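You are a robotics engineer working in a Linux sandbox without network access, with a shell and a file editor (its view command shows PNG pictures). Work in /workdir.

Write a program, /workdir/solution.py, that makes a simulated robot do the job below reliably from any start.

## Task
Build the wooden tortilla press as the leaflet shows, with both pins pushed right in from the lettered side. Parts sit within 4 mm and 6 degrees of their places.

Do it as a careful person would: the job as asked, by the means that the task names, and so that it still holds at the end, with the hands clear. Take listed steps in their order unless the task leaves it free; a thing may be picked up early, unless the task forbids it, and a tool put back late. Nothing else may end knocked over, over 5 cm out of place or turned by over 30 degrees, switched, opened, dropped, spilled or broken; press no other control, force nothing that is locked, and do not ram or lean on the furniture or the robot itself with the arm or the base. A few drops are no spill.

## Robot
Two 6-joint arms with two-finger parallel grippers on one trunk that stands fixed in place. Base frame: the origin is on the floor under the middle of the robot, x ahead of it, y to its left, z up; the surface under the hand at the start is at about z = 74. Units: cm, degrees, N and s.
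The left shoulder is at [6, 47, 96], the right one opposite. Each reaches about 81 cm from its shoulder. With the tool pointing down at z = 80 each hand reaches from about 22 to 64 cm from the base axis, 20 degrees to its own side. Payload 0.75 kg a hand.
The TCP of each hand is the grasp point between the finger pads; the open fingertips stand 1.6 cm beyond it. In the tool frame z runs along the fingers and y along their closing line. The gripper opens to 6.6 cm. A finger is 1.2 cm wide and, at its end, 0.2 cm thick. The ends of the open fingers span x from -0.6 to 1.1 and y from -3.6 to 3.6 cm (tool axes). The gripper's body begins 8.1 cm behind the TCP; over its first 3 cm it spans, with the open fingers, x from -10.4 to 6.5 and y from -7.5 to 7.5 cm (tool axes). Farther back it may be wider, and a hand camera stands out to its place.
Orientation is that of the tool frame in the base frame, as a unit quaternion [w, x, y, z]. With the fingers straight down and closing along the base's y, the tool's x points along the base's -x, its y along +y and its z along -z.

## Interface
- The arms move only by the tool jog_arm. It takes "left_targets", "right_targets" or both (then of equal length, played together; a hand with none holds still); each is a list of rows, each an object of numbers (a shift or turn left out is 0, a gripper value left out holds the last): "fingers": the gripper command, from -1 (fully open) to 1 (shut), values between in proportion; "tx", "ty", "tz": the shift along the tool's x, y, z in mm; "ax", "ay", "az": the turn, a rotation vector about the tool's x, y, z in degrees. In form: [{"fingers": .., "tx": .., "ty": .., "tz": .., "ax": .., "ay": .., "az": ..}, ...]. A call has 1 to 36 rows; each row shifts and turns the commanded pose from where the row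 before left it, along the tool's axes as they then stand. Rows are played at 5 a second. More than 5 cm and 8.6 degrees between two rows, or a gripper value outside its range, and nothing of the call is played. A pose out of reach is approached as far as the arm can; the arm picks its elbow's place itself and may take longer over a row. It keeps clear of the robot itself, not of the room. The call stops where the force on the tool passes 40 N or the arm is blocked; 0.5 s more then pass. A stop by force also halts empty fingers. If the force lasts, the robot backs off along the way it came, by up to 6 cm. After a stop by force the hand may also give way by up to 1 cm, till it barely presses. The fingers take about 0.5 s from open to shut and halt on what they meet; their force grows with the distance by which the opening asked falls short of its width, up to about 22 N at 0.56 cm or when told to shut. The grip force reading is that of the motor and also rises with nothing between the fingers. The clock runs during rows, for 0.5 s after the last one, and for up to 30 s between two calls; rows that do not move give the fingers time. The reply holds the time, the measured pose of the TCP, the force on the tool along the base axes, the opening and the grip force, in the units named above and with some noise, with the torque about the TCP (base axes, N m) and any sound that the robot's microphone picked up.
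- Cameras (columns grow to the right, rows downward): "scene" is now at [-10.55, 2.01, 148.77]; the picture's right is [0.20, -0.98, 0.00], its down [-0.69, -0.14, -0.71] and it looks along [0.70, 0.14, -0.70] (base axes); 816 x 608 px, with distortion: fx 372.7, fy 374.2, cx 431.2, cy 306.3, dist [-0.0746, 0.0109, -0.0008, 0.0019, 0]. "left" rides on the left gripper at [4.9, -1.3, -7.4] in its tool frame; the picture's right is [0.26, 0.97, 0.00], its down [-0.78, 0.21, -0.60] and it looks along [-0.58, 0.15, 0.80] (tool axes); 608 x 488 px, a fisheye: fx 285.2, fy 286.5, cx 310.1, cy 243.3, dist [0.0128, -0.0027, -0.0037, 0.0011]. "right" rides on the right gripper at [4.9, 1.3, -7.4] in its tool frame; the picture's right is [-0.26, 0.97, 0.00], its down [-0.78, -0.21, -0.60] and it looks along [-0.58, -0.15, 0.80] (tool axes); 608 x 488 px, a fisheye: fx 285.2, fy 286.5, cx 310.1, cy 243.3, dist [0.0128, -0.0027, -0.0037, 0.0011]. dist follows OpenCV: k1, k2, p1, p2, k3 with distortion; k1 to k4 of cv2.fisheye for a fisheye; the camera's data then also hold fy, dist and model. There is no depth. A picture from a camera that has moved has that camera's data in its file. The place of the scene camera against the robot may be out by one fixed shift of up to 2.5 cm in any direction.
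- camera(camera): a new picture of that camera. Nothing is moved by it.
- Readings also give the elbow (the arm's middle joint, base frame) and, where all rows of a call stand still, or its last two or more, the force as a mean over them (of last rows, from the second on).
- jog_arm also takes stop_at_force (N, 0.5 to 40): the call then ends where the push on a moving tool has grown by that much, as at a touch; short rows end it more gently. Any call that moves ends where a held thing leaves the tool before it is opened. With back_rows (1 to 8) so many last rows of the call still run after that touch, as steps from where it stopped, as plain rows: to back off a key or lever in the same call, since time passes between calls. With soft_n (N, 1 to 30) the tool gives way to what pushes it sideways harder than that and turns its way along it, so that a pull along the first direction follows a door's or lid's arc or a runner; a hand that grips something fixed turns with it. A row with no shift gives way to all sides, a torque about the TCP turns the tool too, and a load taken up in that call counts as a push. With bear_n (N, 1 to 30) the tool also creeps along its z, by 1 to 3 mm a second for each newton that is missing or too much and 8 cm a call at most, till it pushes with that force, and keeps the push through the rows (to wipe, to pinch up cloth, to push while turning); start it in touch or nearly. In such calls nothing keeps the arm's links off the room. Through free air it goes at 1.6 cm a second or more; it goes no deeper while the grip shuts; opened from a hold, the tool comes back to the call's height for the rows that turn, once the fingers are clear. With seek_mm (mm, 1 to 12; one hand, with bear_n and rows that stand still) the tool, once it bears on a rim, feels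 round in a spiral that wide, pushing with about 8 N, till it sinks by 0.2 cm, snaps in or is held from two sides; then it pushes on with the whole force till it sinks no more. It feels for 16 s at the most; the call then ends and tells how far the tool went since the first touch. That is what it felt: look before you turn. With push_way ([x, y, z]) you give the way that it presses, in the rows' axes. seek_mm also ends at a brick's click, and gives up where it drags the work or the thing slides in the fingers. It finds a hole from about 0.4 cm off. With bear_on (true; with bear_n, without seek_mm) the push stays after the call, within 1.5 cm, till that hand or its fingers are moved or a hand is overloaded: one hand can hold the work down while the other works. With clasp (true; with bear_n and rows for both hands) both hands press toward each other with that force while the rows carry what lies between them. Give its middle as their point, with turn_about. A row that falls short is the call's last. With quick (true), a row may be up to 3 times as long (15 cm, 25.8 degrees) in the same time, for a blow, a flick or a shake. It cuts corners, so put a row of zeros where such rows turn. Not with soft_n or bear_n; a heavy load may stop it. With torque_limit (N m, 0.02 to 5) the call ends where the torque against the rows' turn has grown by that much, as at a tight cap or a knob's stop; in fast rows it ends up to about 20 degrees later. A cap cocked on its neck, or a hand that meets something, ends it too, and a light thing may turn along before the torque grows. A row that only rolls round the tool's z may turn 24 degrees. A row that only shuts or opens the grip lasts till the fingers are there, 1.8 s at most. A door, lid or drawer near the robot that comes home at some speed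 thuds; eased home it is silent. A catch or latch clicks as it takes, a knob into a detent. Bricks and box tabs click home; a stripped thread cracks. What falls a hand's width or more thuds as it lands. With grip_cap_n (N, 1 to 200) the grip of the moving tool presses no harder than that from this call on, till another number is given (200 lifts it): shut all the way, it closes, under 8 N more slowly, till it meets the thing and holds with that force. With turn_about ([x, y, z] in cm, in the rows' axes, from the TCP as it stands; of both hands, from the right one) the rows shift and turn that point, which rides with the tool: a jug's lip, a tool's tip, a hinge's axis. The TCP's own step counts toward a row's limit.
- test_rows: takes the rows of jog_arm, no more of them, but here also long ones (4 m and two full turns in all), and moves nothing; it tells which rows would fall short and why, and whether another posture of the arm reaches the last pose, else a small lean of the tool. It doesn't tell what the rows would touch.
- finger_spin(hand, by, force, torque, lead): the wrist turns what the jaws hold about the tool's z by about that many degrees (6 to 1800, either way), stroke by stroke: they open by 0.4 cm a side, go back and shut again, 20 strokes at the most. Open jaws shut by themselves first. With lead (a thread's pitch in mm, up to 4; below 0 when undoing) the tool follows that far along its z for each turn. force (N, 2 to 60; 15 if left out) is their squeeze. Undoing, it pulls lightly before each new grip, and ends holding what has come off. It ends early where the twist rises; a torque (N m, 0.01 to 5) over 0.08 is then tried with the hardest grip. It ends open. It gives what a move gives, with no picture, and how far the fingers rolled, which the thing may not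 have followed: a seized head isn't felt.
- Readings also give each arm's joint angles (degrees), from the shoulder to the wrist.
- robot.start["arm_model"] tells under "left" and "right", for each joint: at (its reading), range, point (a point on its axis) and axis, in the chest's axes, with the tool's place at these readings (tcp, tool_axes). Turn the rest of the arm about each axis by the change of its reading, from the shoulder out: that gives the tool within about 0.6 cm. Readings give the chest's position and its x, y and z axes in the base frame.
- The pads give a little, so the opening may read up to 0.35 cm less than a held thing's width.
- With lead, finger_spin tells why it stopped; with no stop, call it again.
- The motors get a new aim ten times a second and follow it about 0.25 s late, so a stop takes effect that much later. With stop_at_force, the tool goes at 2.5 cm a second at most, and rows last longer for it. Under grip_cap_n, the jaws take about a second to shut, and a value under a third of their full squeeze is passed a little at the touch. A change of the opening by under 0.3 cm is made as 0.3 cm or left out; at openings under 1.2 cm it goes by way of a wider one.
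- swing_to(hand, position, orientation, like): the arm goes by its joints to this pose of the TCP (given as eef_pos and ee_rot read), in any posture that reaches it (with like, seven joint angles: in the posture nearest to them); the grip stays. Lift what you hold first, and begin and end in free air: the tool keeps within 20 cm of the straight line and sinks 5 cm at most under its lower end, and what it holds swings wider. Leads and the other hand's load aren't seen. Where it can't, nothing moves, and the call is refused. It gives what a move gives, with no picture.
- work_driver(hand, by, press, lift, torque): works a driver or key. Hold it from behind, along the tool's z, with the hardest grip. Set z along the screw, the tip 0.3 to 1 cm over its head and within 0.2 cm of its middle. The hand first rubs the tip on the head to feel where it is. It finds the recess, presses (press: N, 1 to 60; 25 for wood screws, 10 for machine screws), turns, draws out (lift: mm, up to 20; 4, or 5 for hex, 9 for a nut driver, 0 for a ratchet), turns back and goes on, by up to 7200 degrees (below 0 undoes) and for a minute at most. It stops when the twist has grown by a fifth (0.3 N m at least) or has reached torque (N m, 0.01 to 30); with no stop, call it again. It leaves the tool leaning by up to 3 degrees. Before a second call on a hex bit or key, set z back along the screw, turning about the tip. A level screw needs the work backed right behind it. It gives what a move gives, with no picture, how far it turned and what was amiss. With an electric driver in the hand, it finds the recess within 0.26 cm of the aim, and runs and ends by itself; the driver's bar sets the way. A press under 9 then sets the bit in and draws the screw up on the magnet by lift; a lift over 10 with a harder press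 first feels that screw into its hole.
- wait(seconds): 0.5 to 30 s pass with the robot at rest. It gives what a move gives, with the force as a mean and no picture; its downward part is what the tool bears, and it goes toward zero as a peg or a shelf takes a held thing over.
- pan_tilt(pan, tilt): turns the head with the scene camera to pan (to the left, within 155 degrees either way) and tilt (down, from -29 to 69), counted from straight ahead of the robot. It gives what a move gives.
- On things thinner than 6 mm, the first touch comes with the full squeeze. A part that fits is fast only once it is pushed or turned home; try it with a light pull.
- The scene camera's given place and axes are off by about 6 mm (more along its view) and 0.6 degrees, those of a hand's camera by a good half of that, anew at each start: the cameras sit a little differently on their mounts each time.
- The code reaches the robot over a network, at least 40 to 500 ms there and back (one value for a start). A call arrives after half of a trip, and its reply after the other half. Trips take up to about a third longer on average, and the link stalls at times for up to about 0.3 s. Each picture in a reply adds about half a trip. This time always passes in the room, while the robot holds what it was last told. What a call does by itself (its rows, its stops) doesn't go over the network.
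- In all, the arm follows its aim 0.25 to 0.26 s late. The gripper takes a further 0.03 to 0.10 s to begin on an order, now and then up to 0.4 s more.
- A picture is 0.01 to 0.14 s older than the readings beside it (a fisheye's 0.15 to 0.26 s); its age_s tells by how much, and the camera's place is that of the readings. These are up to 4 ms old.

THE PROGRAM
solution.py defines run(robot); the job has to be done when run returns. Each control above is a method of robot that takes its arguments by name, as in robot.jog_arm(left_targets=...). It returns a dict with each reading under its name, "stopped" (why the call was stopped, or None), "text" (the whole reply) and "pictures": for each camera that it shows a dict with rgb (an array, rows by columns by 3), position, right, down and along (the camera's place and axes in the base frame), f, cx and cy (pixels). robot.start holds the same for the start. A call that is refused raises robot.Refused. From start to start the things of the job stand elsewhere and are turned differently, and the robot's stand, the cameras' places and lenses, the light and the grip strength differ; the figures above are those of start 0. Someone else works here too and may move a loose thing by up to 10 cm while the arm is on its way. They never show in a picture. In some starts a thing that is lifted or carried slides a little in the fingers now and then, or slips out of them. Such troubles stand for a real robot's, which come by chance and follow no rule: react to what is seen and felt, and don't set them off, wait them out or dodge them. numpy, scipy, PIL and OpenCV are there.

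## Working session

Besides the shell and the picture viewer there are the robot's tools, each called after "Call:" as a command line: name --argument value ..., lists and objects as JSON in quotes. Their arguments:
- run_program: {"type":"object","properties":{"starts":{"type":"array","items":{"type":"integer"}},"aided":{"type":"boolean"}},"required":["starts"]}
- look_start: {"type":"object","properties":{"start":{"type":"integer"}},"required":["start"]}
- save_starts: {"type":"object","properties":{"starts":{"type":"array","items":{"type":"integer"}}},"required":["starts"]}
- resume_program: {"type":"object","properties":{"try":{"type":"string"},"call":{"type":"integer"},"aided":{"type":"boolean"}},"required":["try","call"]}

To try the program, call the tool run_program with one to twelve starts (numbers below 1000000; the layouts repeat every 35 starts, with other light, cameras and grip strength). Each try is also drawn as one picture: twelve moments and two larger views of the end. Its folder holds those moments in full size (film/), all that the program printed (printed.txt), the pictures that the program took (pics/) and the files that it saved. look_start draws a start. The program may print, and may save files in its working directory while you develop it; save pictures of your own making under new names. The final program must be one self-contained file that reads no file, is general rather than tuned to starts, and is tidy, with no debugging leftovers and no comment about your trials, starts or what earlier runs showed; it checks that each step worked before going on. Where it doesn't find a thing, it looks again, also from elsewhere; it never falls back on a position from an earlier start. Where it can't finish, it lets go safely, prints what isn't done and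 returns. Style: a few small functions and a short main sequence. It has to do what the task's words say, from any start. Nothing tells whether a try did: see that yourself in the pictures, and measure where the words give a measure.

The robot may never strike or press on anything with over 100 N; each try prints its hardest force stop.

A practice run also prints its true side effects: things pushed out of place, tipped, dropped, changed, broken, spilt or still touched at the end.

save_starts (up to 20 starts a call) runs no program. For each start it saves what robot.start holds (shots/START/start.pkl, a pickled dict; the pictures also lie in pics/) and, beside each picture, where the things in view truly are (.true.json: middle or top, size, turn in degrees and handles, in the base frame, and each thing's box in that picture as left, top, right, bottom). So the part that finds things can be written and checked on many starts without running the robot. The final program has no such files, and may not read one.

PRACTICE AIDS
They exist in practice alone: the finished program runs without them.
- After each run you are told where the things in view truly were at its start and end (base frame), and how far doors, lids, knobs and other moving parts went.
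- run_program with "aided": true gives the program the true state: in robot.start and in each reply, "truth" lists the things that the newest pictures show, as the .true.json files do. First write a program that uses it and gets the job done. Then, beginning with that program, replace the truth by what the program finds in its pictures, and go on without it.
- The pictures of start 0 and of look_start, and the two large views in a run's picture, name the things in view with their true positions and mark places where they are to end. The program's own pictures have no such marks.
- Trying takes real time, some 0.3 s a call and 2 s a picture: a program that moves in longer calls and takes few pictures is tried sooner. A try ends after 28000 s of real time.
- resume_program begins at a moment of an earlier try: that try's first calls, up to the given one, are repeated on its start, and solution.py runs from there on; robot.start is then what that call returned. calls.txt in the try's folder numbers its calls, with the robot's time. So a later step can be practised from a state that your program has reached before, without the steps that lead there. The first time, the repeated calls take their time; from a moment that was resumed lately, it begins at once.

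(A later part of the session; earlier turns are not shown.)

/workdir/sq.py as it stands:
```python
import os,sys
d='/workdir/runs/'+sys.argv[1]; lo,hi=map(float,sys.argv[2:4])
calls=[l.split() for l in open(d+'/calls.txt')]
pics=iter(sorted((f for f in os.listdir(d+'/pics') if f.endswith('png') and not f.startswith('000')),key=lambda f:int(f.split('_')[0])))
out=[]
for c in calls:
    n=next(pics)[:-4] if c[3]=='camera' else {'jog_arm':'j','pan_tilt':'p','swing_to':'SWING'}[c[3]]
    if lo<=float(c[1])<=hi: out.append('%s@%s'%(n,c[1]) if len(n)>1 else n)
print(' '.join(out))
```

```bash
cd /workdir && sed -n 1,420p solution.py
```

```text
"""Builds the wooden tortilla press: posts, plate, pin, lever, pin.

The parts are found by their colours and outlines, and a Kalman filter keeps their places
together with the errors of the arms and cameras. Units are cm and degrees; a pose is a
4 x 4 matrix, and most functions also take stacks of poses.
"""
import itertools
from operator import itemgetter

import cv2
import numpy as np
from numpy.linalg import inv, norm
from scipy.ndimage import grey_erosion, morphological_gradient, uniform_filter
from scipy.spatial.distance import cdist
from scipy.spatial.transform import Rotation

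TABLE = 74.0
OPEN = 6.6


class Trouble(Exception):
    """A step did not go as planned."""


# ---------------------------------------------------------------- poses

def unit(v):
    return v / (norm(v, axis=-1, keepdims=True) + 1e-12)


def pose(at=(0, 0, 0), turn=(0, 0, 0)):
    at, turn = np.broadcast_arrays(np.array(at, float), np.array(turn, float))
    T = np.zeros(at.shape[:-1] + (4, 4))
    turned = Rotation.from_rotvec(turn.reshape(-1, 3).copy(), degrees=True)
    T[..., :3, :3] = turned.as_matrix().reshape(at.shape + (3,))
    T[..., :3, 3], T[..., 3, 3] = at, 1
    return T


def pose6(v):
    return pose(v[..., :3], v[..., 3:])


def six(T):
    """Shift and rotation vector of a pose."""
    turn = Rotation.from_matrix(T[..., :3, :3].reshape(-1, 3, 3)).as_rotvec(degrees=True)
    return np.concatenate([T[..., :3, 3], turn.reshape(T.shape[:-2] + (3,))], -1)


def about(axis, degrees):
    return pose(turn=np.multiply.outer(degrees, np.eye(3)["xyz".index(axis)]))


def on_table(x, y, yaw):
    return pose(np.stack(np.broadcast_arrays(x, y, TABLE), -1)) @ about("z", yaw)


def bearing(way):
    return np.degrees(np.arctan2(way[..., 1], way[..., 0]))


def heading(T):
    return bearing(T[..., 0])


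def raised(T, height):
    return pose((0, 0, height)) @ T


def flat(T):
    return on_table(T[0, 3], T[1, 3], heading(T))


def put(T, points):
    return np.asarray(points, float) @ np.swapaxes(T[..., :3, :3], -1, -2) + T[..., None, :3, 3]


def between(A, B):
    """Poses along the straight way from A to B."""
    step = six(inv(A) @ B)
    count = int(max(norm(step[:3]), norm(step[3:]) / 5)) + 1
    return A @ pose6(np.outer(np.arange(1, count + 1) / count, step))


def grid(*axes):
    return np.stack(np.meshgrid(*axes, indexing="ij"), -1).reshape(-1, len(axes))


# ---------------------------------------------------------------- shapes

def loft(x0, x1, near, far=None):
    """A convex piece between two (y, z) sections."""
    return np.array([[(x0, *p) for p in near], [(x1, *p) for p in (near if far is None else far)]], float)


def box(x0, x1, y0, y1, z0, z1):
    return loft(x0, x1, [(y0, z0), (y1, z0), (y1, z1), (y0, z1)])


def disc(radius, z, corners=20):
    angle = np.arange(corners) * 2 * np.pi / corners
    return np.c_[radius * np.cos(angle), z + radius * np.sin(angle)]


def lathe(z, *profile):
    """Round pieces along x at height z, from (x, radius) pairs."""
    return [loft(x0, x1, disc(r0, z), disc(r1, z)) for (x0, r0), (x1, r1) in zip(profile, profile[1:])]


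def bore(x, z, half_width):
    """The two rims of a pin hole."""
    return [(np.array([(x + a, s * half_width, b) for a, b in disc(0.69, z, 16)]), np.array([0.0, s, 0]))
            for s in (-1, 1)]


class Shape:
    """A solid of convex pieces, with points spread along its edges."""
    SHARP, ROUND, RIM = range(3)

    def __init__(self, tone, pieces, rims=(), bevel=0.0, step=0.35, smooth=False):
        self.tone, self.bevel, self.smooth = tone, bevel, smooth
        self.pieces = [p.reshape(-1, 3) for p in pieces]
        self.corners = np.vstack(self.pieces)
        self.middle, self.top = (self.corners.min(0) + self.corners.max(0)) / 2, self.corners[:, 2].max()
        self.planes = np.tile([0, 0, 0, -1.0], (len(pieces), max(p.shape[1] for p in pieces) + 2, 1))
        edges = [(a, b, out, out, self.RIM) for rim, out in rims for a, b in zip(rim, np.roll(rim, -1, 0))]
        for planes, (A, B) in zip(self.planes, pieces):
            n, A2, B2 = len(A), np.roll(A, -1, 0), np.roll(B, -1, 0)
            caps = [np.cross(C[1] - C[0], C[2] - C[0]) for C in (A, B)]
            out, on = unit(np.vstack([np.cross(A2 - A, B - A), *caps])), np.vstack([A, A[0], B[0]])
            out *= np.sign(((on - (A + B).mean(0) / 2) * out).sum(1))[:, None]
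            planes[:n + 2] = np.c_[out, -(out * on).sum(1)]
            for i in range(n):
                edges += [(A[i], A2[i], out[i], out[n], self.SHARP), (B[i], B2[i], out[i], out[n + 1], self.SHARP),
                          (A[i], B[i], out[(i - 1) % n], out[i], self.ROUND if n > 8 else self.SHARP)]
        self.spread_points(edges, step)

    def spread_points(self, edges, step):
        """Samples the edges and drops the seams between pieces."""
        counts = [max(1, round(norm(e[1] - e[0]) / step)) for e in edges]
        a, b, face1, face2, kind = (np.repeat(v, counts, 0) for v in map(np.array, zip(*edges)))
        points = a + (b - a) * np.concatenate([(np.arange(c) + 0.5) / c for c in counts])[:, None]
        along = unit(b - a)
        fill = np.mean([self.inside(points + 0.02 * (np.cos(t) * face1 + np.sin(t) * np.cross(along, face1)))
                        for t in (np.arange(24) + 0.5) * np.pi / 12], 0)
        keep = (kind == self.RIM) | np.where(kind == self.ROUND, fill < 0.55, (abs(fill - 0.5) > 0.1) & (fill < 0.9))
        self.points, self.along, self.face1, self.face2, self.kind, self.hollow = (
            v[keep] for v in (points, along, face1, face2, kind, fill > 0.55))

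    def inside(self, points):
        return ((self.planes[..., :3] @ points.T + self.planes[..., 3:]).max(1) < 0).any(0)

    def hides(self, eye, points, shrink=0.02):
        """Which points lie behind the solid, seen from the eye."""
        rate = self.planes[..., :3] @ (points - eye).T
        rate = np.where(abs(rate) < 1e-9, 1e-9, rate)
        t = -(self.planes[..., :3] @ eye + self.planes[..., 3] + shrink)[..., None] / rate
        return (np.where(rate < 0, t, 0).max(1).clip(0) < np.where(rate > 0, t, 1).min(1).clip(None, 1)).any(0)

    def seen(self, eye):
        """The edge points that the eye sees: places, directions, outward ways, and which are on the contour."""
        ray = unit(eye - self.points)
        lit1, lit2 = (self.face1 * ray).sum(1), (self.face2 * ray).sum(1)
        sharp, contour = self.kind == self.SHARP, (lit1 * lit2 < 0) & ~self.hollow
        ok = np.where(self.kind == self.ROUND, contour, np.maximum(lit1, lit2) > 0.12) | self.hollow & sharp
        ok[ok] = ~self.hides(eye, self.points[ok])
        corner = (self.face1 + self.face2) / (1 + (self.face1 * self.face2).sum(1))[:, None]
        out = unit(np.cross(self.along, ray))
        out *= np.where((corner * out).sum(1) < 0, -1, 1)[:, None]
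        if self.smooth:
            ok[ok] = ~self.hides(eye, eye + 3 * (self.points + 0.04 * out - eye)[ok], 0)
        rounding = (np.where(contour[:, None], out, unit(corner)) - corner) * (sharp & ~self.hollow)[:, None]
        return (self.points + self.bevel * rounding)[ok], self.along[ok], out[ok], contour[ok]


def base_shape():
    pieces = [box(-12, 12, -8.5, 8.5, 0, 1.2), box(-8.2, 8.2, -8.5, 8.5, 1.2, 2.8)]
    for x0, x1 in (-12, -8.2), (8.2, 12):
        pieces.append(loft(x0, x1, [(-1.45, 1.2), (1.45, 1.2), (1.95, 2.8), (-1.95, 2.8)]))
        pieces += [loft(x0, x1, [(s * 4.85, 1.2), (s * 8.5, 1.2), (s * 8.5, 2.8), (s * 4.35, 2.8)]) for s in (-1, 1)]
    return Shape("dark", pieces, bevel=0.1)


def post_shape(height):
    foot = loft(-1.6, 1.6, [(-1.6, 0), (1.6, 0), (1.1, 1.6), (-1.1, 1.6)])
    return Shape("light", [foot, box(-1.6, 1.6, -1.1, 1.1, 1.6, height)], bore(0, height - 2, 1.1), 0.04, 0.25)


def finger_shape(opening, sections):
    """Both fingers in the tool frame, from sections (z, x from, x to, thickness)."""
    pieces = []
    for s in -1, 1:
        rings = [[(x, s * (opening / 2 + y), z) for x, y in ((x0, 0), (x1, 0), (x1, thick), (x0, thick))]
                 for z, x0, x1, thick in sections]
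        pieces += [np.array(pair) for pair in zip(rings, rings[1:])]
    return Shape("black", pieces, step=0.25)


FINGER = [(1.58, -0.11, 0.89, 0.09), (-2, -0.73, 1.83, 0.92), (-4, -1.2, 2.6, 3.6), (-8, -2, 2.6, 3.6)]
GRIPPER = Shape("black", [box(-4, 6.5, -7.5, 7.5, -12, -7), box(-4, 4, -4, 4, -24, -12)], step=9)
SHAPES = {
    "base": base_shape(),
    "short post": post_shape(7.3),
    "tall post": post_shape(10.1),
    "plate": Shape("dark", [box(-8, 8, -8, 8, 0, 2.2), box(-11.4, 6, -1.95, 1.95, 2.2, 5.2)],
                   bore(-9.8, 3.7, 1.95), 0.12),
    "lever": Shape("light", [box(-5.55, 12.95, -1.95, 1.95, 0, 2.6)]
                   + lathe(1.3, (-12.95, 1), (-12.6, 1.25), (-7.2, 1.05), (-5.55, 1.2)), bore(11.35, 1.3, 1.95), 0.03),
    "pin": Shape("dark", lathe(0, (-2, 0.85), (-1.75, 1.09), (0, 1.09)) + lathe(0, (0, 0.6), (8.6, 0.6), (9.3, 0.28)),
                 step=0.25, smooth=True),
    "pin rest": Shape("light", [box(-5.5, 5.5, -3, 3, 0, 1.6)]),
    "leaflet": Shape("grey", [np.array([[(x, y, z) for x, z in ((0, 0), (0.3, 0), (13.7, 26.5), (13.4, 26.5))]
                                         for y in (-21, 21)], float)], step=1),
}
RESTS = {kind: [np.eye(4)] for kind in SHAPES} | {
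    "pin": [pose((0, 0, 2.2)), pose((0, 0, 1.1), (0, 3.4, 0))],
    "lever": [np.eye(4), pose((0, 1.3, 1.95), (90, 0, 0))],
    **{kind: [np.eye(4), pose((0, 0, 1.6), (0, 90, 0)), pose((0, 0, 1.6), (90 + tilt, 0, 0))]
       for kind, tilt in (("short post", 3.9), ("tall post", 2.8))}}
HOLES = {"short post": (0, 0, 5.3), "tall post": (0, 0, 8.1), "plate": (-9.8, 0, 3.7), "lever": (11.35, 0, 1.3)}
PLAY = {"short post": (0.12, 0.08, 0.03, 1, 0.5, 1.2), "tall post": (0.12, 0.08, 0.03, 1, 0.5, 1.2),
        "plate": (0.12, 0.1, 0.01, 0.05, 0.05, 1), "lever": (0.15, 0.15, 0.01, 0.05, 0.05, 1.2),
        "pin": (0.1, 0.2, 0.05, 0.6, 0.6, 0.6)}
MASS = {"plate": 0.46, "lever": 0.14, "tall post": 0.045, "short post": 0.035, "pin": 0.015}


# ---------------------------------------------------------------- pictures

def sample(image, pixels):
    count = pixels.size // 2
    rows = np.resize(pixels.astype(np.float32), (count // 512 + 1, 512, 2))
    values = cv2.remap(image, rows, None, cv2.INTER_LINEAR, borderMode=cv2.BORDER_REPLICATE)
    return values.reshape(-1, *image.shape[2:])[:count].reshape(pixels.shape[:-1] + image.shape[2:])


def step_up(x):
    return 0.5 + 0.5 * np.tanh(x)


class Picture:
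    """A picture with its lens, and maps of the tones that the things have against the table's colour."""

    def __init__(self, data, table_colour=None):
        self.data, self.size = data, np.array(data["rgb"].shape[1::-1])
        self.pose = pose(data["position"])
        self.pose[:3, :3] = Rotation.from_matrix(np.c_[data["right"], data["down"], data["along"]]).as_matrix()
        rgb = cv2.GaussianBlur(data["rgb"].astype(np.float32), (0, 0), 0.6)
        self.colours = rgb @ np.float32([[1 / 3, 2, 0], [1 / 3, -2, 2], [1 / 3, 0, -2]])
        logs = np.log(cv2.GaussianBlur(rgb, (0, 0), 0.6) + 4) @ np.float32([[1, 0, 0], [-1, 1, 1], [0, -1, 0]])
        self.table_colour = self.find_table_colour(logs) if table_colour is None else table_colour
        red, yellow, bright = np.moveaxis(logs - self.table_colour, -1, 0)
        wood, dark = step_up((red + yellow - 0.24) / 0.08), step_up((red - yellow - 0.06) / 0.06)
        grey = (1 - wood) * step_up((red + yellow + 0.3) / 0.04) * step_up((bright + 0.9) / 0.1)
        paper, black = step_up((-red - yellow - 0.08) / 0.03), step_up((-bright - 1.1) / 0.2)
        self.cream = bright - 3 * red
        self.tones = {"dark": wood * np.maximum(dark, black), "light": wood * (1 - dark),
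                      "grey": grey * (0.7 + 0.3 * paper), "black": (1 - wood) * black}

    def find_table_colour(self, logs):
        points = put(inv(self.pose), grid(np.arange(36, 64), np.arange(-35, 45), [TABLE]))
        values = sample(logs, self.pixels(points[self.shows(points)]))
        return np.median(values[values[:, 2] > np.percentile(values[:, 2], 65)], 0)

    def pixels(self, points):
        """Where points (camera frame) lie in the picture."""
        k, (x, y, z) = self.data["dist"], np.moveaxis(points, -1, 0)
        if self.data["model"] == "fisheye":
            r = np.hypot(x, y) + 1e-9
            angle = np.arctan2(r, z)
            scale = angle * np.polyval([*k[3::-1], 1], angle ** 2) / r
            u, v = x * scale, y * scale
        else:
            x, y = x / z, y / z
            r2 = x * x + y * y
            scale = np.polyval([k[4], k[1], k[0], 1], r2) + 2 * (k[2] * y + k[3] * x)
            u, v = x * scale + k[3] * r2, y * scale + k[2] * r2
        return np.stack([u * self.data["f"] + self.data["cx"], v * self.data["fy"] + self.data["cy"]], -1)

    def shows(self, points, others=()):
        """Which points are in the picture and not behind the other (shape, pose) pairs."""
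        pixels = self.pixels(points)
        ok = ((pixels > 4) & (pixels < self.size - 5)).all(-1) & (points[..., 2] > 0.5 * norm(points, axis=-1))
        for shape, T in others:
            ok[ok] = ~shape.hides(inv(T)[:3, 3], put(inv(T), points[ok]), -0.1)
        return ok

    def outline(self, shape, T, others):
        """The visible edge points of a shape at T: pixels, normals, and pixels moved per cm and degree."""
        points, along, _, contour = shape.seen(inv(T)[:3, 3])
        ok = self.shows(put(T, points), others)
        if shape.tone == "black":
            ok &= contour & (points[:, 2] > FINGER[1][0] + 0.05)
        points, along = points[ok], along[ok]
        pixels = self.pixels(put(T, points))
        rates = np.stack([self.pixels(put(T, points + 1e-3 * e)) - pixels for e in np.eye(3)], -1) / 1e-3
        normals = unit(np.einsum("nij,nj->ni", rates, along))[:, ::-1] * (1, -1)
        shift = np.einsum("ni,nij->nj", normals, rates)
        return pixels, normals, np.c_[shift, np.radians(np.cross(points, shift))]

    def edges_near(self, pixels, normals, reach):
        """Offsets and strengths of the colour steps along each normal."""
        steps = np.arange(-reach - 1, reach + 1.01, 0.5)
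        line, side = pixels[:, None] + steps[:, None] * normals[:, None], normals[:, None, ::-1] * (1.2, -1.2)
        colours = sum(sample(self.colours, line + s * side) for s in (-1, 0, 1)) / 3
        slope = norm(colours[:, 2:] - colours[:, :-2], axis=2)
        a, b, c = slope[:, :-2], slope[:, 1:-1], slope[:, 2:]
        strength = np.clip(b / (0.15 * colours[:, 2:-2, 0] + 4) - 0.15, 0, 1) ** 1.5
        return steps[2:-2] + 0.25 * np.clip((a - c) / (a - 2 * b + c - 1e-6), -1, 1), strength * (b > a) * (b >= c)

    def blank(self, shape, T):
        """Takes a thing that is known off the map of its tone."""
        for piece in shape.pieces:
            corners = cv2.convexHull(np.int32(self.pixels(put(T, piece)).round()))
            cv2.fillConvexPoly(self.tones[shape.tone], corners, 0)

    def contrast(self, shape, poses, others=(), band=4.0):
        """For poses near the first one: how well the shape's tone ends at its contour (1 at best)."""
        eye = inv(poses[0])[:3, 3]
        points, _, out, contour = shape.seen(eye)
        out = out * band / self.data["f"] * norm(points - eye, axis=1)[:, None]
        ok = contour & self.shows(put(poses[0], points), others)
        ok[ok] = ~shape.hides(eye, (eye + 3 * (points + out - eye))[ok])
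        ok = np.flatnonzero(ok)[::ok.sum() // 70 + 1]
        if len(ok) < 6:
            return np.zeros(len(poses))
        inner, outer = (sample(self.tones[shape.tone], self.pixels(put(poses, (points + s * out)[ok])))
                        for s in (-1, 1))
        return (inner - outer).mean(1)


NEAR, FAR = (2.5, 1.5, 1), (6, 4, 2.5, 1.5, 1)


def snap(picture, shape, T, prior, others, error, spreads):
    """Draws a shape's edges onto the picture's. Gives the score, the error of T and its covariance."""
    weight = inv(prior)
    for spread in spreads:
        pixels, normals, rates = picture.outline(shape, T @ pose6(error), others)
        if len(pixels) < 15:
            return 0.0, error, prior
        offsets, strengths = picture.edges_near(pixels, normals, int(2.5 * spread + 1))
        step = np.zeros(6)
        for _ in range(5):
            misses = offsets - (rates @ step)[:, None]
            shares = strengths * np.exp(-0.5 * (misses / spread) ** 2)
            shares /= shares.sum(1, keepdims=True) + 0.05
            information = rates.T @ (rates * shares.sum(1)[:, None]) / (2 * spread ** 2) + weight
            pull = rates.T @ (shares * misses).sum(1) / (2 * spread ** 2) - weight @ (error + step)
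            step += np.linalg.solve(information, pull)
        error = six(pose6(error) @ pose6(step))
    return shares.sum(1).mean() - 0.002 * error @ weight @ error, error, inv(information)


def fit(picture, shape, T, prior, others=(), wide=True):
    """The best match of a shape that is expected at T (camera frame) with this covariance."""
    rates, seeds = picture.outline(shape, T, others)[2], np.zeros((1, 6))
    doubt = np.sqrt(np.einsum("ni,ij,nj->", rates, prior, rates) / max(len(rates), 1)) * wide
    random, root = np.random.default_rng(), np.linalg.cholesky(prior).T
    if doubt > 3.5:
        for scale, band, keep in (1.2, 6, 40), (0.3, 4, 20), (0.1, 3, 4):
            draws = seeds[random.integers(len(seeds), size=1500)] + scale * random.normal(size=(1500, 6)) @ root
            scores = picture.contrast(shape, T @ pose6(np.vstack([np.zeros(6), draws])), others, band)[1:]
            seeds = draws[np.argsort(0.003 * ((draws @ inv(root)) ** 2).sum(1) - scores)[:keep]]
        spans, axes = np.linalg.eigh(prior[:3, :3])
        line = np.outer(np.linspace(-2, 2, 10), np.r_[axes[:, 2], 0, 0, 0]) * np.sqrt(spans[2])
        seeds = np.vstack([np.zeros(6), seeds, line[:10 * (spans[2] > 5 * spans[1])]])
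    tries = [snap(picture, shape, T, prior, others, seed, spreads) for i, seed in enumerate(seeds)
             for spreads in (NEAR, FAR)[:2 if i < 2 else 1]]
    best = rival = max(tries, key=itemgetter(0))
    for jump in 0.6 * random.normal(size=(40 * (doubt > 10), 6)) @ root:
        if 0.3 < rival[0] < 0.8:
            rival = max(rival, snap(picture, shape, T, prior, others, rival[1] + jump, FAR), key=itemgetter(0))
    return snap(picture, shape, T, prior, others, (rival if rival[0] > 0.8 else best)[1], (1, 0.8))


# ---------------------------------------------------------------- what is where

class Belief:
    """A Kalman filter over small errors, six numbers to a block."""

    def __init__(self):
        self.x, self.P = np.zeros(0), np.zeros((0, 0))

    def block(self, sigma):
        self.x, self.P = np.pad(self.x, (0, 6)), np.pad(self.P, (0, 6))
        block = slice(len(self.x) - 6, len(self.x))
        self.loosen(block, sigma)
        return block

    def loosen(self, block, sigma):
        self.P[block, block] += np.diag(np.square(sigma))

    def fade(self, block, sigma, keep=0.0):
        """Forgets all but a share of what is known about a block."""
        self.x[block] *= keep
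        self.P[block] *= keep
        self.P[:, block] *= keep
        self.loosen(block, np.multiply(sigma, np.sqrt(1 - keep ** 2)))

    def expect(self, pose_of):
        """A pose that depends on the state, its Jacobian and its covariance."""
        T = pose_of(self.x)
        J = six(inv(T) @ pose_of(self.x + 1e-3 * np.eye(len(self.x)))).T / 1e-3
        return T, J, J @ self.P @ J.T + np.diag(np.square([0.02] * 3 + [0.1] * 3))

    def learn(self, J, prior, error, covariance):
        gain = self.P @ J.T @ inv(prior)
        self.x += gain @ error
        self.P += gain @ (covariance - prior) @ gain.T


def lying(shift, turn):
    """The doubt about a thing that rests on a level surface."""
    return np.array([shift, shift, 0.003, 0.02, 0.02, turn])


ANYHOW = np.array([1, 1, 1, 7, 7, 7])


class Thing:
```

```bash
cd /workdir && cat runs/045_start243/printed.txt; python3 sq.py 045_start243 335 385; ls runs/045_start243
```

```text
the base is not where it was
the left arm was stopped: stopped in row 1 (left hand): the force on the tool passed its limit at 40 N (the readings are from after the stop); the commanded pose is now the measured one
The press is built.
j j 175_left@345.1 j 177_left@347.4 j j j j j j j j SWING@363.4 p 189_scene@364.7 j j 192_left@379.4 j 194_left@381.7 j j
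calls.txt
film
film.png
pics
printed.txt
solution.py
```

```bash
cd /workdir && sed -n 420,1000p solution.py
```

```text
class Thing:
    """A thing that is on the table, on another thing or in a hand."""

    def __init__(self, belief, kind):
        self.belief, self.kind, self.shape = belief, kind, SHAPES[kind]
        self.block = belief.block(np.zeros(6))
        self.carrier = self.anchor = self.pivot = None
        self.lost, self.dropped, self.faint, self.misses = True, False, False, 0.0

    def settle(self, T, sigma, carrier=None, pivot=None):
        """Takes the thing to be at T; its doubt is about the pivot, in the carrier's axes."""
        self.carrier, self.anchor = carrier, T if carrier is None else inv(carrier.pose()) @ T
        self.pivot = pose(self.anchor[:3, 3] if pivot is None else pivot)
        self.belief.fade(self.block, sigma)
        self.lost, self.misses = False, 0.0

    def drop(self, T):
        """Takes the thing to have fallen from T, so that it may lie anyhow."""
        self.settle(T, lying(1, 5))
        self.lost = self.dropped = True

    def loosen(self, sigma):
        self.belief.loosen(self.block, sigma)

    def jog(self):
        """Allows for a touch, which may shift a part within the play of its seat."""
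        self.belief.fade(self.block, PLAY[self.kind], 0.8)

    def pose(self, x=None):
        x = self.belief.x if x is None else x
        T = self.pivot @ pose6(x[..., self.block]) @ inv(self.pivot) @ self.anchor
        return T if self.carrier is None else self.carrier.pose(x) @ T

    def fallen(self):
        return "post" in self.kind and self.pose()[2, 2] < 0.7

    def slides(self):
        """Whether it is a big part that lies flat on the table."""
        return self.kind in DRAGS and self.pose()[2, 2] > 0.997 and self.pose()[2, 3] < TABLE + 0.7

    def pieces(self):
        """The room that the thing takes up, as convex pieces."""
        steps = [box(0.5 * z - 0.5, 20, -21, 21, 0, z).reshape(-1, 3) for z in np.arange(1.5, 28, 1.5)]
        T = self.pose()
        return [put(T, piece) for piece in (steps if self.kind == "leaflet" else self.shape.pieces)]


class View:
    """A picture in which things can be measured; eye_of gives the camera's pose for a state."""

    def __init__(self, world, picture, eye_of, screens=()):
        self.world, self.picture, self.eye_of, self.screens = world, picture, eye_of, list(screens)

    def eye(self):
        return self.eye_of(self.world.belief.x)

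    def others(self, *without):
        to_eye = inv(self.eye())
        return self.screens + [(t.shape, to_eye @ t.pose()) for t in self.world.known() if t not in without]

    def edges_seen(self, thing):
        """For each edge point of a thing that faces the camera, whether it shows."""
        T = inv(self.eye()) @ thing.pose()
        return self.picture.shows(put(T, thing.shape.seen(inv(T)[:3, 3])[0]), self.others(thing))

    def measure(self, thing, *doubts, enough=0.7, wide=True, moved=None):
        """Fits a thing, with each doubt about it or about the moved thing till it fits well; learns from a good fit."""
        belief, before, fits = self.world.belief, self.world.belief.P, []
        for doubt in doubts or [np.zeros(6)]:
            belief.P = before.copy()
            (moved or thing).loosen(doubt)
            T, J, prior = belief.expect(lambda x: inv(self.eye_of(x)) @ thing.pose(x))
            score, error, covariance = fit(self.picture, thing.shape, T, prior, self.others(thing), wide)
            fits.append((score - 0.03 * len(fits), belief.P, J, prior, error, covariance))
            if score > 0.8:
                break
        score, loosened, *result = max(fits, key=lambda f: f[0])
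        belief.P = loosened if score > enough else before
        thing.misses = max(thing.misses + self.edges_seen(thing).sum() * (0.55 - score), 0)
        if score > enough:
            belief.learn(*result)
        return bool(score > enough)


class Relief:
    """A height map of convex pieces on the table, widened by a margin."""
    CELL, CORNER, CELLS = 0.25, np.array([0, -90]), (440, 720)
    PLATFORM = box(0, 19, -89, 89, 0, 83).reshape(-1, 3)

    def __init__(self, pieces, margin):
        self.map = np.full(self.CELLS, TABLE, np.float32)
        for piece in sorted([self.PLATFORM, *pieces], key=lambda p: p[:, 2].max()):
            hull = cv2.convexHull(np.int32((piece[:, :2] - self.CORNER) / self.CELL)[:, ::-1].copy())
            cv2.fillConvexPoly(self.map, hull, piece[:, 2].max() + margin / 2)
        size = 2 * round(margin / self.CELL) + 1
        self.map = cv2.dilate(self.map, cv2.getStructuringElement(cv2.MORPH_ELLIPSE, (size, size)))

    def height(self, points):
        cells = np.clip(np.int32((points[..., :2] - self.CORNER) / self.CELL), 0, np.subtract(self.CELLS, 1))
        return self.map[cells[..., 0], cells[..., 1]]

    def gap(self, poses, points):
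        """How far the lowest of the points stays above the map, for each pose."""
        batches = np.array_split(poses.reshape(-1, 4, 4), poses.size * len(points) // 1000000 + 1)
        gaps = [(placed[..., 2] - self.height(placed)).min(-1) for placed in (put(T, points) for T in batches)]
        return np.concatenate(gaps).reshape(poses.shape[:-2])


# ---------------------------------------------------------------- arms

UPPER, FORE, HAND, BEND = 30.6, 30.0, 20.0, 11.23
LIMITS = np.array([[-170, -80, 12, -170, 5, -173], [170, 81, 160, 170, 124, 173]])
DOWN = about("y", 180)


def forward(side, q):
    """The tool's pose for waist, shoulder, elbow, roll, pitch and spin."""
    T = pose((6, 47 * side, 96))
    for length, axis, angle in zip((0, 0, UPPER, FORE, 0, HAND), "zyyzyz", np.moveaxis(q, -1, 0)):
        T = T @ pose((0, 0, length)) @ about(axis, angle)
    return T


def backward(side, T):
    """The joints for a tool pose; the elbow is straight where the pose is out of reach."""
    x, y, z = np.moveaxis(T[..., :3, 3] - HAND * T[..., :3, 2] - (6, 47 * side, 96), -1, 0)
    elbow = np.arccos(np.clip((x * x + y * y + z * z - UPPER ** 2 - FORE ** 2) / (2 * UPPER * FORE), -1, 1))
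    shoulder = np.arctan2(np.hypot(x, y), z) - np.arctan2(FORE * np.sin(elbow), UPPER + FORE * np.cos(elbow))
    waist, shoulder, elbow = np.degrees([np.arctan2(y, x), shoulder, elbow])
    R = about("y", -shoulder - elbow) @ about("z", -waist) @ T
    wrist = [np.arctan2(R[..., 1, 2], R[..., 0, 2]), np.arccos(R[..., 2, 2].clip(-1, 1)),
             np.arctan2(R[..., 2, 1], -R[..., 2, 0])]
    return np.stack([waist, shoulder, elbow, *np.degrees(wrist)], -1)


def radii(q):
    """How far out the elbow, the wrist and the tool are."""
    _, shoulder, elbow, roll, pitch, _ = np.radians(np.moveaxis(q, -1, 0))
    hand = np.sin(shoulder + elbow) * np.cos(pitch) + np.cos(shoulder + elbow) * np.sin(pitch) * np.cos(roll)
    return np.cumsum([UPPER * np.sin(shoulder), FORE * np.sin(shoulder + elbow), HAND * hand], 0)


def strain(q, mass=0.0):
    """A cost that grows toward the limits of the joints and of the shoulder's strength, and is infinite beyond."""
    elbow, wrist, tool = radii(q)
    moment = 0.9 * (elbow + wrist) + (0.4 + mass) * tool
    room = np.stack([q[..., 2] - 14, 150 - q[..., 2], 80 - q[..., 1], 110 - abs(q[..., 3]),
                     q[..., 4] - 12, 118 - q[..., 4], 168 - abs(q[..., 5]), 1.3 * (122 - moment)], -1)
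    return np.where(room.min(-1) > 0, (np.clip(1 - room / 22, 0, 1) ** 2).sum(-1), np.inf)


def hand_points(opening):
    """Points on the outside of the gripper, in the tool frame."""
    fingers = [(x, s * (opening / 2 + y), z) for s in (-1, 1) for z in np.linspace(1.6, -8, 9)
               for x in (0.17 * z - 0.4, 0.4, 1.3 - 0.25 * max(z, -5)) for y in (0, min(1.1 - 0.55 * z, 3.8))]
    body = grid(np.linspace(-10.4, 6.5, 9), np.linspace(-7.5, 7.5, 8), [-8.1])
    back = grid([-10.4, -2, 6.5], [-7.5, -2.5, 2.5, 7.5], [-11.1, -14])
    return np.vstack([fingers, body, back])


def clearance(some, others):
    """The least gap between two sets of points with radii."""
    return (cdist(some[0], others[0]) - some[1][:, None] - others[1]).min()


class Arm:
    """One arm with its camera. Poses are the true ones, as far as the filter knows them."""
    SLACK = np.array([0.06, 0.06, 0.06, 0.15, 0.15, 0.15])

    def __init__(self, world, name):
        self.world, self.robot, self.belief, self.name = world, world.robot, world.belief, name
        self.side = 1 if name == "left" else -1
        self.offsets = self.belief.block([1, 0.8, 0.85, 2.4, 1.7, 2.2])
        self.skew = self.belief.block([0.15, 0.15, 0.2, 0.35, 0.35, 0.3])
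        self.slack = self.belief.block(self.SLACK)
        self.drift, self.bias, self.load = np.zeros(6), np.zeros((2, 6)), None
        self.mass, self.origin, self.shut, self.shunned = 0.0, None, False, []
        self.read(self.robot.start)
        self.aim, self.unsure = self.q - self.lag(self.q), True
        self.find_mount(Picture(self.robot.start["pictures"][name]))

    def read(self, reply):
        self.posture = list(map(float, reply[self.name + "_joint angles"]))
        q = np.delete(self.posture, 2)
        q = q * [-self.side, 1, 1, -self.side, 1, -self.side] + [0, BEND, -BEND, 0, 0, 0]
        places = forward(self.side, q + np.vstack([np.zeros(6), 0.1 * np.eye(6)]))[:, :3, 3]
        J = (places[1:] - places[0]).T / 0.1
        self.q = q + J.T @ np.linalg.solve(J @ J.T + 0.2 * np.eye(3), reply[self.name + "_eef_pos"] - places[0])
        self.opening, self.time = reply[self.name + "_gripper_width"], reply["time"]

    def find_mount(self, picture):
        """Finds the camera's place on the gripper from the fingertips in a picture."""
        self.table_colour = picture.table_colour
        T = inv(picture.pose) @ forward(self.side, self.q)
        prior = np.diag(np.square([0.3, 0.3, 0.4, 1.5, 1.5, 1.5]))
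        score, error, _ = fit(picture, finger_shape(self.opening, FINGER[:2]), T, prior)
        self.mount = inv(T @ pose(error[:3] * (score > 0.7)))

    def pose(self, x=None):
        x = self.belief.x if x is None else x
        return forward(self.side, self.q + x[..., self.offsets]) @ pose6(x[..., self.skew] + x[..., self.slack])

    def joints(self, T):
        """The readings at which the tool is at T."""
        x = self.belief.x
        return backward(self.side, T @ inv(pose6(x[self.skew] + x[self.slack]))) - x[self.offsets]

    def cost(self, q, mass=0.0):
        """The strain at these readings, and more near those at which things have gone wrong."""
        return strain(q, mass) + sum(cost * (abs(q - bad).max(-1) < 12) for bad, cost in self.shunned)

    def other(self):
        return self.world.arms[self.side > 0]

    def solids(self, T):
        """What the hand hides things with, at the tool pose T."""
        return [(finger_shape(min(self.opening + 0.55, OPEN), FINGER), T), (GRIPPER, T)]

    def look(self):
        picture = Picture(self.robot.camera(camera=self.name)["pictures"][self.name], self.table_colour)
        other = self.other().solids(inv(self.pose() @ self.mount) @ self.other().pose())
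        return View(self.world, picture, lambda x: self.pose(x) @ self.mount, self.solids(inv(self.mount))[:1] + other)

    def lag(self, q):
        """Reading less command of each joint: friction and sag, for the way in which it last went."""
        upper, fore = np.sin(np.radians([q[1], q[1] + q[2]]))
        rising = [-0.12, -0.1 + 0.36 * upper + 0.22 * fore, 0.15, -0.15, -0.17, -0.1] + self.bias[1]
        falling = [0.13, 0.22 + 1.44 * upper + 0.96 * fore, 0.68, 0.12, 0.27, 0.1] + self.bias[0]
        elbow, _, tool = radii(q)
        sag = self.mass * np.array([0, 0.045 * tool, 0.05 * (tool - elbow), 0, 0, 0])
        return falling + (rising - falling) * (self.drift + 1) / 2 + sag

    def play(self, rows, free=True):
        slack = self.SLACK * (1 if free and self.mass < 0.3 else 2.5)
        for start in range(0, len(rows), 36):
            reply = self.robot.jog_arm(**{self.name + "_targets": rows[start:start + 36]})
            before = self.q
            self.read(reply)
            self.belief.fade(self.slack, slack, 0.93 * np.exp(-abs(self.q - before).max() / 25))
            if reply["stopped"]:
                self.aim, self.unsure = self.q, True
                raise Trouble(f"the {self.name} arm was stopped: {reply['stopped']}")

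    def follow(self, way, speed, free=True):
        """Goes through these joint readings, at most speed cm a row, and makes up for the joints' lag."""
        way = np.vstack([self.q, way.clip(*LIMITS)])
        tools = forward(self.side, way)
        steps = six(inv(tools[:-1]) @ tools[1:])
        lengths = np.maximum(norm(steps[:, :3], axis=1), abs(np.diff(way, axis=0)).max(1) / 2) + 1e-6
        marks = np.r_[0, np.cumsum(lengths)]
        ramp = np.arange(1, int(marks[-1] / speed + 0.7 * min(marks[-1], 4)) + 2)
        pace = np.cumsum(np.minimum(np.minimum(ramp, ramp[::-1]), 3))
        rows, last = [], self.q
        for q in np.array([np.interp(pace / pace[-1] * marks[-1], marks, joint) for joint in way.T]).T:
            self.drift = np.clip(self.drift + (q - last) / 0.08, -1, 1)
            last, before, self.aim = q, forward(self.side, self.aim), q - self.lag(q)
            step = six(inv(before) @ forward(self.side, self.aim))
            parts = int(max(norm(step[:3]) / 4.8, norm(step[3:]) / 8.3)) + 1
            stops = before @ pose6(np.outer(np.arange(parts + 1) / parts, step))
            rows += [dict(zip(("tx", "ty", "tz", "ax", "ay", "az"), map(float, row * (10, 10, 10, 1, 1, 1))))
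                     for row in six(inv(stops[:-1]) @ stops[1:])]
        self.play(rows + [{"tx": 0.0}], free)
        if abs(self.q - last).max() > 6:
            self.shunned.append((last, 10))
            self.aim, self.unsure = (self.q - self.lag(self.q)).clip(*LIMITS), True
            self.swing()
            raise Trouble(f"the {self.name} arm did not get there")
        if free:
            self.bias += np.array([self.drift == -1, self.drift == 1]) * 0.4 * np.clip(self.q - last, -1, 1)

    def trace(self, *poses):
        """Joint readings along straight ways through these poses; out of reach, the hand only falls short."""
        q = np.unwrap(self.joints(np.vstack([poses[:1], *map(between, poses, poses[1:])])), period=360, axis=0)
        return (q + np.outer((LIMITS[0, 2] - q[:, 2]).clip(0), [0, -0.5, 1, 0, -0.5, 0])).clip(*LIMITS)

    def slide(self, *poses, speed=1.0, free=True):
        self.follow(self.trace(self.pose(), *poses)[1:], speed, free)

    def reach(self, T, within=0.12, point=(0, 0, 0), tries=5, free=True):
        """A straight move, repeated till a point of the tool is this near its place."""
        for _ in range(tries):
            self.slide(T, free=free)
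            miss = norm(put(T, [point]) - put(self.pose(), [point]))
            if miss < within:
                return

    def hull(self):
        """Points on the gripper and on what it holds."""
        points = hand_points(self.opening)
        if self.load is None:
            return points
< truncated lines 292-303 >
... if relief.gap(forward(self.side, across.clip(*LIMITS) + self.belief.x[self.offsets]), hull).min() > 1:
                    break
            way = np.vstack([up[1:], across, down[::-1]])
            routes.append((way, clearance(self.outside(way[::3]), other)))
            if routes[-1][1] > 3:
                break
        return max(routes, key=lambda route: route[1])

    def travel(self, T):
        self.follow(self.route(T)[0], 3.5 if self.load is None else 2.5)

    def outside(self, q):
        """Points on the hand and inside the wrist and forearm for these readings, and the arm's radius at each."""
        q = np.reshape(q, (-1, 6)) + self.belief.x[self.offsets]
        tools, hand = forward(self.side, q), np.vstack([hand_points(OPEN), (0, 0, -15)])
        elbow = put(pose((6, 47 * self.side, 96)) @ about("z", q[:, 0]) @ about("y", q[:, 1]), [(0, 0, UPPER)])
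        wrist = put(tools, [(0, 0, -HAND)])
        points = np.concatenate([put(tools, hand), wrist + np.linspace(0, 1, 7)[:, None] * (elbow - wrist)], 1)
        return points.reshape(-1, 3), np.tile(np.r_[np.zeros(len(hand) - 1), np.full(8, 4.0)], len(q))

    def grip(self, opening):
        self.shut = opening == 0
        self.play([{"fingers": float(np.clip(1 - 2 * opening / OPEN, -1, 1))}, {"tx": 0.0}])

    def bear(self, load):
        """Takes on a load or none; the arm bends a little differently then."""
        mass = MASS[load.kind] if load else 0.0
        self.belief.loosen(self.slack, 8 * (mass - self.mass) * self.SLACK)
        self.load, self.mass = load, mass

    def holds(self):
        """Whether the load is still between the fingers."""
        if self.load:
            self.grip(0)
        return self.load is not None and self.opening > 1.5

    def swing(self):
        """Swings to the aim, near as it is, so that the commanded pose is known for certain."""
        aim = forward(self.side, self.aim)
        turn = np.roll(Rotation.from_matrix(aim[:3, :3]).as_quat(), 1)
        self.read(self.robot.swing_to(hand=self.name, position=aim[:3, 3].tolist(), orientation=turn.tolist(),
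                                      like=self.posture))
        self.bias[:], self.unsure = 0, False

    def park(self):
        """Goes out of the way."""
        T = pose((30, 55 * self.side, 105)) @ DOWN
        if norm(self.pose()[:3, 3] - T[:3, 3]) > 4:
            self.travel(T)
        if self.unsure or abs(self.bias).max() > 0.8:
            self.swing()


# ---------------------------------------------------------------- the table as a whole

def pieces_of(things):
    return [piece for thing in things for piece in thing.pieces()]


def find_table(picture):
    """The nearest and the farthest corner of the part of the table top that matters."""
    xs, ys = np.arange(20, 92), np.arange(-80, 85)
    points = put(inv(picture.pose), grid(xs, ys, [TABLE]))
    grey = (sample(picture.tones["grey"], picture.pixels(points)) > 0.45) & picture.shows(points)
    grey = cv2.morphologyEx(np.uint8(grey).reshape(len(xs), -1), cv2.MORPH_OPEN, np.ones((4, 4)))
    _, labels, patches, _ = cv2.connectedComponentsWithStats(grey)
    top = labels == 1 + patches[1:, 4].argmax()
    gap, across = xs[(top.sum(1) < 25) & (xs < 45)].max(initial=xs[0] - 1), ys[top.sum(0) > 10]
    return np.array([[gap, across[0]], [xs[top.any(1)][-1], across[-1]]]) + [(1, 0), (1, 1)]


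class World:
    RANK = {"base": 3, "plate": 2, "lever": 2, "tall post": 1, "short post": 1}

    def __init__(self, robot):
        self.robot, self.belief, self.seats = robot, Belief(), make_seats()
        self.arms = [Arm(self, "left"), Arm(self, "right")]
        self.things = [Thing(self.belief, kind) for kind in (
            "base", "leaflet", "pin rest", "plate", "lever", *["tall post", "short post", "pin"] * 2)]
        self.base, self.site, self.table, self.lettered, self.inspected = self.things[0], None, None, 0.0, False
        self.head = self.belief.block([1.5, 1.5, 1.5, 0.5, 0.5, 0.5])

    def look(self, pan):
        """A view from the scene camera."""
        self.robot.pan_tilt(pan=pan, tilt=42)
        picture = Picture(self.robot.camera(camera="scene")["pictures"]["scene"])
        self.belief.loosen(self.head, [0.1, 0.1, 0.1, 0.05, 0.05, 0.05])
        if self.table is None:
            self.table = find_table(picture)
        return View(self, picture, lambda x: pose(x[..., self.head][..., :3]) @ picture.pose
                    @ pose(turn=x[..., self.head][..., 3:]))

    def doubt_head(self):
        """Allows that the scene camera is out by a shift, and with it all that it has placed on the table."""
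        starts = np.array([self.head.start, *(t.block.start for t in self.things if t.carrier is None)])
        for rows in starts, starts + 1:
            self.belief.P[np.ix_(rows, rows)] += 1.5 ** 2

    def known(self):
        return [t for t in self.things if not t.lost and not getattr(t.carrier, "lost", False)]

    def loose(self, kind=None):
        """The parts of a kind that lie on the table; without a kind, all that may be cleared away."""
        return [t for t in self.known() if t.carrier is None and (t.kind == kind if kind else t.kind in self.RANK)]

    def seated(self):
        return [seat.part for seat in self.seats if seat.part]

    def obstacles(self, thing):
        """What must not be moved to make way for a thing."""
        return [t for t in self.known() if t is not thing and t.carrier is None
                and self.RANK.get(t.kind, 9) >= self.RANK.get(thing.kind, 0)]

    def work_room(self, margin):
        """The room that the base takes up at its site, and that the posts need at its ends."""
        return [put(self.site, box(-x, x, -y, y, 0, 3).reshape(-1, 3)) for x, y in np.add([(12, 8.5), (17, 5)], margin)]

    def relief(self, margin, *without):
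        return Relief(pieces_of(t for t in self.known() if t not in without), margin)

    def reliefs(self, *without):
        return [self.relief(margin, *without) for margin in (0.25, 1.5)]

    def fixed_reliefs(self, *without):
        """The reliefs of the things that are never cleared away."""
        return self.reliefs(*self.loose(), *self.seated(), *without)


def candidates(view, thing, rest):
    """The spots at which a thing, lying in this way on the table or on the base, best matches its tone."""
    picture, shape, world, to_eye = view.picture, thing.shape, view.world, inv(view.eye())
    step, middle, found = {"pin": 0.5, "leaflet": 2}.get(thing.kind, 1), put(rest, [shape.middle])[0], []
    cells = grid(*(np.arange(*ends, step) for ends in world.table.T + [(2, 0), (4, -4)]), [0.0])
    cells[:, 2] = Relief(pieces_of(t for t in world.known() if t is world.base), 0).height(cells) + middle[2]
    middles = put(to_eye, cells)
    ok = sample(cv2.blur(picture.tones[shape.tone], (5, 5)), picture.pixels(middles)) > 0.3
    ok[ok] = picture.shows(middles[ok], view.others(thing))
    for tile in np.unique(cells[ok] // 15, axis=0):
        here = ok & (cells // 15 == tile).all(1)
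        band = 0.9 * step * picture.data["f"] / norm(middles[here][0])
        for yaw in range(-36, 37 if thing.kind == "leaflet" else 324, 12):
            poses = pose(cells[here], (0, 0, yaw)) @ pose(-middle) @ rest
            scores = picture.contrast(shape, to_eye @ poses, band=band)
            found.append((scores.max(), poses[scores.argmax()]))
    return [T for _, T in sorted(found, key=lambda f: -f[0])[:10]]


def tumbles(world, thing, count=400):
    """Poses in which a dropped thing may have come to rest on or against others, near where it fell."""
    shape, T, big, random = thing.shape, thing.pose(), thing.kind in DRAGS, np.random.default_rng()
    fall, scatter = (*put(T, [shape.middle])[0, :2], heading(T)), (3.5, 3.5, 15 if big else 90)
    places, rests = on_table(*random.normal(fall, scatter, (count, 3)).T), RESTS[thing.kind][not big:]
    rests = random.choice([pose(-put(rest, [shape.middle])[0]) @ rest for rest in rests], count)
    poses = places[:, None] @ pose(turn=grid(*[np.arange(-45, 46, 7.5)] * 2, [0])) @ rests[:, None]
    cloud = grid(*np.linspace(shape.corners.min(0) + 0.01, shape.corners.max(0) - 0.01, 11).T)
    gaps = world.relief(0).gap(poses, cloud[shape.inside(cloud)])
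    return pose(np.outer(-gaps.max(1), (0, 0, 1))) @ poses[range(count), gaps.argmax(1)]


def match(view, thing, T, shape, doubt=lying(0.8, 8), spreads=NEAR):
    """Draws a shape onto the picture from a thing's rough pose: how well edges and tone then fit, and its pose."""
    to_eye, others, axes = inv(view.eye()), view.others(thing), np.kron(np.eye(2), T[:3, :3])
    prior = axes.T @ np.diag(np.square(doubt)) @ axes
    edges, error, _ = snap(view.picture, shape, to_eye @ T, prior, others, np.zeros(6), spreads)
    T = T @ pose6(error)
    tone = view.picture.contrast(shape, (to_eye @ T)[None], others, 2)[0]
    return (edges + tone) / 2, T, edges, tone


def mistaken(view, thing, T):
    """Whether a post of the other length fits better, with its foot or its top at the same spot of the picture."""
    if "post" not in thing.kind:
        return False
    rival = SHAPES["tall post" if thing.kind == "short post" else "short post"]
    top, rival_top = put(T, [(0, 0, thing.shape.top), (0, 0, rival.top)])
    ray = top - view.eye()[:3, 3]
    shift = top - rival_top + ray * (rival_top - top)[2] / ray[2]
    best = max(match(view, thing, U, rival)[0] for U in (T, pose(shift) @ T))
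    return best > max(match(view, thing, T, thing.shape)[0] + 0.06, 0.6)


def find(view, thing, enough):
    """Searches the whole table for a thing. A spot where it has just been missed is left to another view to judge."""
    found = [(score - 0.05 * min(i, 1), T, lying(5, 10)) for i, rest in enumerate(RESTS[thing.kind])
             for score, T, _, _ in (match(view, thing, T, thing.shape) for T in candidates(view, thing, rest))]
    if thing.dropped and all(score < enough for score, _, _ in found):
        matches = [match(view, thing, T, thing.shape, ANYHOW * 0.7, (4, 2, 1)) for T in tumbles(view.world, thing)]
        found += [(0.85 * edges + 0.15 * tone + 0.03, T, ANYHOW) for _, T, edges, tone in matches]
    missed, thing.misses = thing.misses > 15, 0.0
    for score, T, doubt in sorted(found, key=lambda f: -f[0]):
        if score > enough * (0.6 if thing.kind == "leaflet" else 1) and not mistaken(view, thing, T):
            if not missed or norm(put(T - thing.pose(), [thing.shape.middle])) > 2:
                turned = thing.kind == "base" and thing.anchor is not None and T[:3, 0] @ thing.pose()[:3, 0] < 0
                thing.settle(T @ about("z", 180 * turned), doubt)
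                thing.lost = not view.measure(thing, enough=0.3, wide=False)
            return


def lettering(view):
    """How much more the base's -y side looks lettered than its +y side: the label is paler than the wood."""
    T, evidence = inv(view.eye()) @ view.world.base.pose(), 0
    for side in -1, 1:
        spots = grid(np.arange(-11, 11.1, 0.5), [8.52 * side], [0.8, 1.2, 1.6, 2.0])
        points = put(T, spots)
        shown = view.picture.shows(points, view.others(view.world.base))
        cream = sample(view.picture.cream, view.picture.pixels(points))
        label, ends = cream[shown & (abs(spots[:, 0]) < 6)], cream[shown & (abs(spots[:, 0]) > 7)]
        if len(label) > 30 and len(ends) > 20 and unit(-points.mean(0)) @ T[:3, 1] * side > 0.25:
            paler = np.percentile(label, 60) - np.percentile(ends, 60)
            evidence -= side * np.clip(paler - 0.36, -0.3, 0.3)
    return evidence


# ---------------------------------------------------------------- choosing hands, grasps and places

LEANS = range(-70, 71, 5)


def grasps(centres, yaws, leans=LEANS):
    """Tool poses on a thing that put the pads at a centre: every centre with every yaw and lean."""
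    centre, yaw, lean = grid(range(len(centres)), yaws, leans).T
    return pose(np.array(centres)[centre]) @ about("z", yaw) @ about("y", lean) @ DOWN @ pose((-0.4, 0, 0))


LIFTS = {
    "short post": grasps([(0, 0, 6.2)], [0, 90]),
    "tall post": grasps([(0, 0, 9.0)], [0, 90]),
    "plate": grasps([(-0.7, 0, 4.3)], [0, 180]),
    "lever": grasps([(1.9, 0, 2.2)], [0, 180]),
    "pin": grasps([(-1.1, 0, 0.7)], [0, 180]),
}
RAISES = {kind: np.vstack([about("z", side) @ grasps([(0.8, 0, SHAPES[kind].top - 1.5)], [yaw], [lean * sign])
                           for lean in (50, 40, 60, 75, 90, 105, 120) for side in (0, 90)
                           for yaw, sign in ((0, 1), (180, -1))]) for kind in ("short post", "tall post")}
POKES = {"short post": (0, 0, 2.3), "tall post": (0, 0, 2.3), "plate": (4, 0, 3.7), "lever": (-4.5, 0, 1.3),
         "pin": (-0.7, 0, 0)}
DRAGS = {
    "base": grasps([(x, 0, 3.2) for x in (-10.6, 10.6)], [0, 180], range(-45, 46, 15)),
    "plate": grasps([(x, 0, 4.3) for x in (-7, -1, 4)], [0, 180], range(-60, 61, 20)),
    "lever": grasps([(x, 0, 2.2) for x in (-4, 3, 10)], [0, 180], range(-60, 61, 20)),
}
ALIKE = {"short post": about("z", [0, 180]), "tall post": about("z", [0, 180]), "plate": about("z", [0]),
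         "lever": about("z", [0]), "pin": about("x", range(-45, 46, 15))}
HAND_OVER = {"short post": 3, "tall post": 3, "plate": np.inf, "lever": 5, "pin": 2}


def width_in(grasp, kind):
    """How wide a thing is between the fingers."""
    if kind.endswith("post"):
        return 2.2 if abs(grasp[1, 1]) > 0.7 else 3.2
    return 2.2 if kind == "pin" else 3.9


def crowding(poses, points, reliefs):
    """A cost for bringing points near to things, which is infinite where they touch."""
    return sum(np.where(relief.gap(poses, points) < 0.1, cost, 0) for relief, cost in zip(reliefs, (np.inf, 0.5)))


def effort(arm, tools, mass=0.0, reliefs=(), opening=OPEN):
    """The cost of having the tool at these poses; infinite where it can't be done."""
    slant = 1 + tools[..., 2, 2]
    cost = arm.cost(arm.joints(tools), mass) + 3 * slant ** 2 + 0.5 * slant
    cost[np.isfinite(cost)] += crowding(tools[np.isfinite(cost)], hand_points(opening), reliefs)
    return cost


class Seat:
    """A place in the press: the part's pose in the base's frame, the way out, and where it must meet an opening."""

    def __init__(self, name, kind, side, at, out, gates, meets, before):
        self.name, self.kind, self.side, self.at, self.gates = name, kind, side, at, gates
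        self.meets, self.part, self.pushes_left = [before[i] for i in meets], None, 0
        self.out = np.array(out, float)
        self.outside, self.deepest = pose(np.outer([gates[0] + 1.6, (gates[-1] - 1.5) * (kind == "pin")], out))
        self.tools = at @ ALIKE[kind][:, None] @ LIFTS[kind]
        stand = on_table(50, 0, 0)
        relief = Relief([put(stand @ s.at, piece) for s in before for piece in SHAPES[s.kind].pieces], 0.25)
        clear = relief.gap(stand @ self.deepest @ self.tools, hand_points(width_in(LIFTS[kind][0], kind) + 1)) > 0.1
        if "post" in kind:
```

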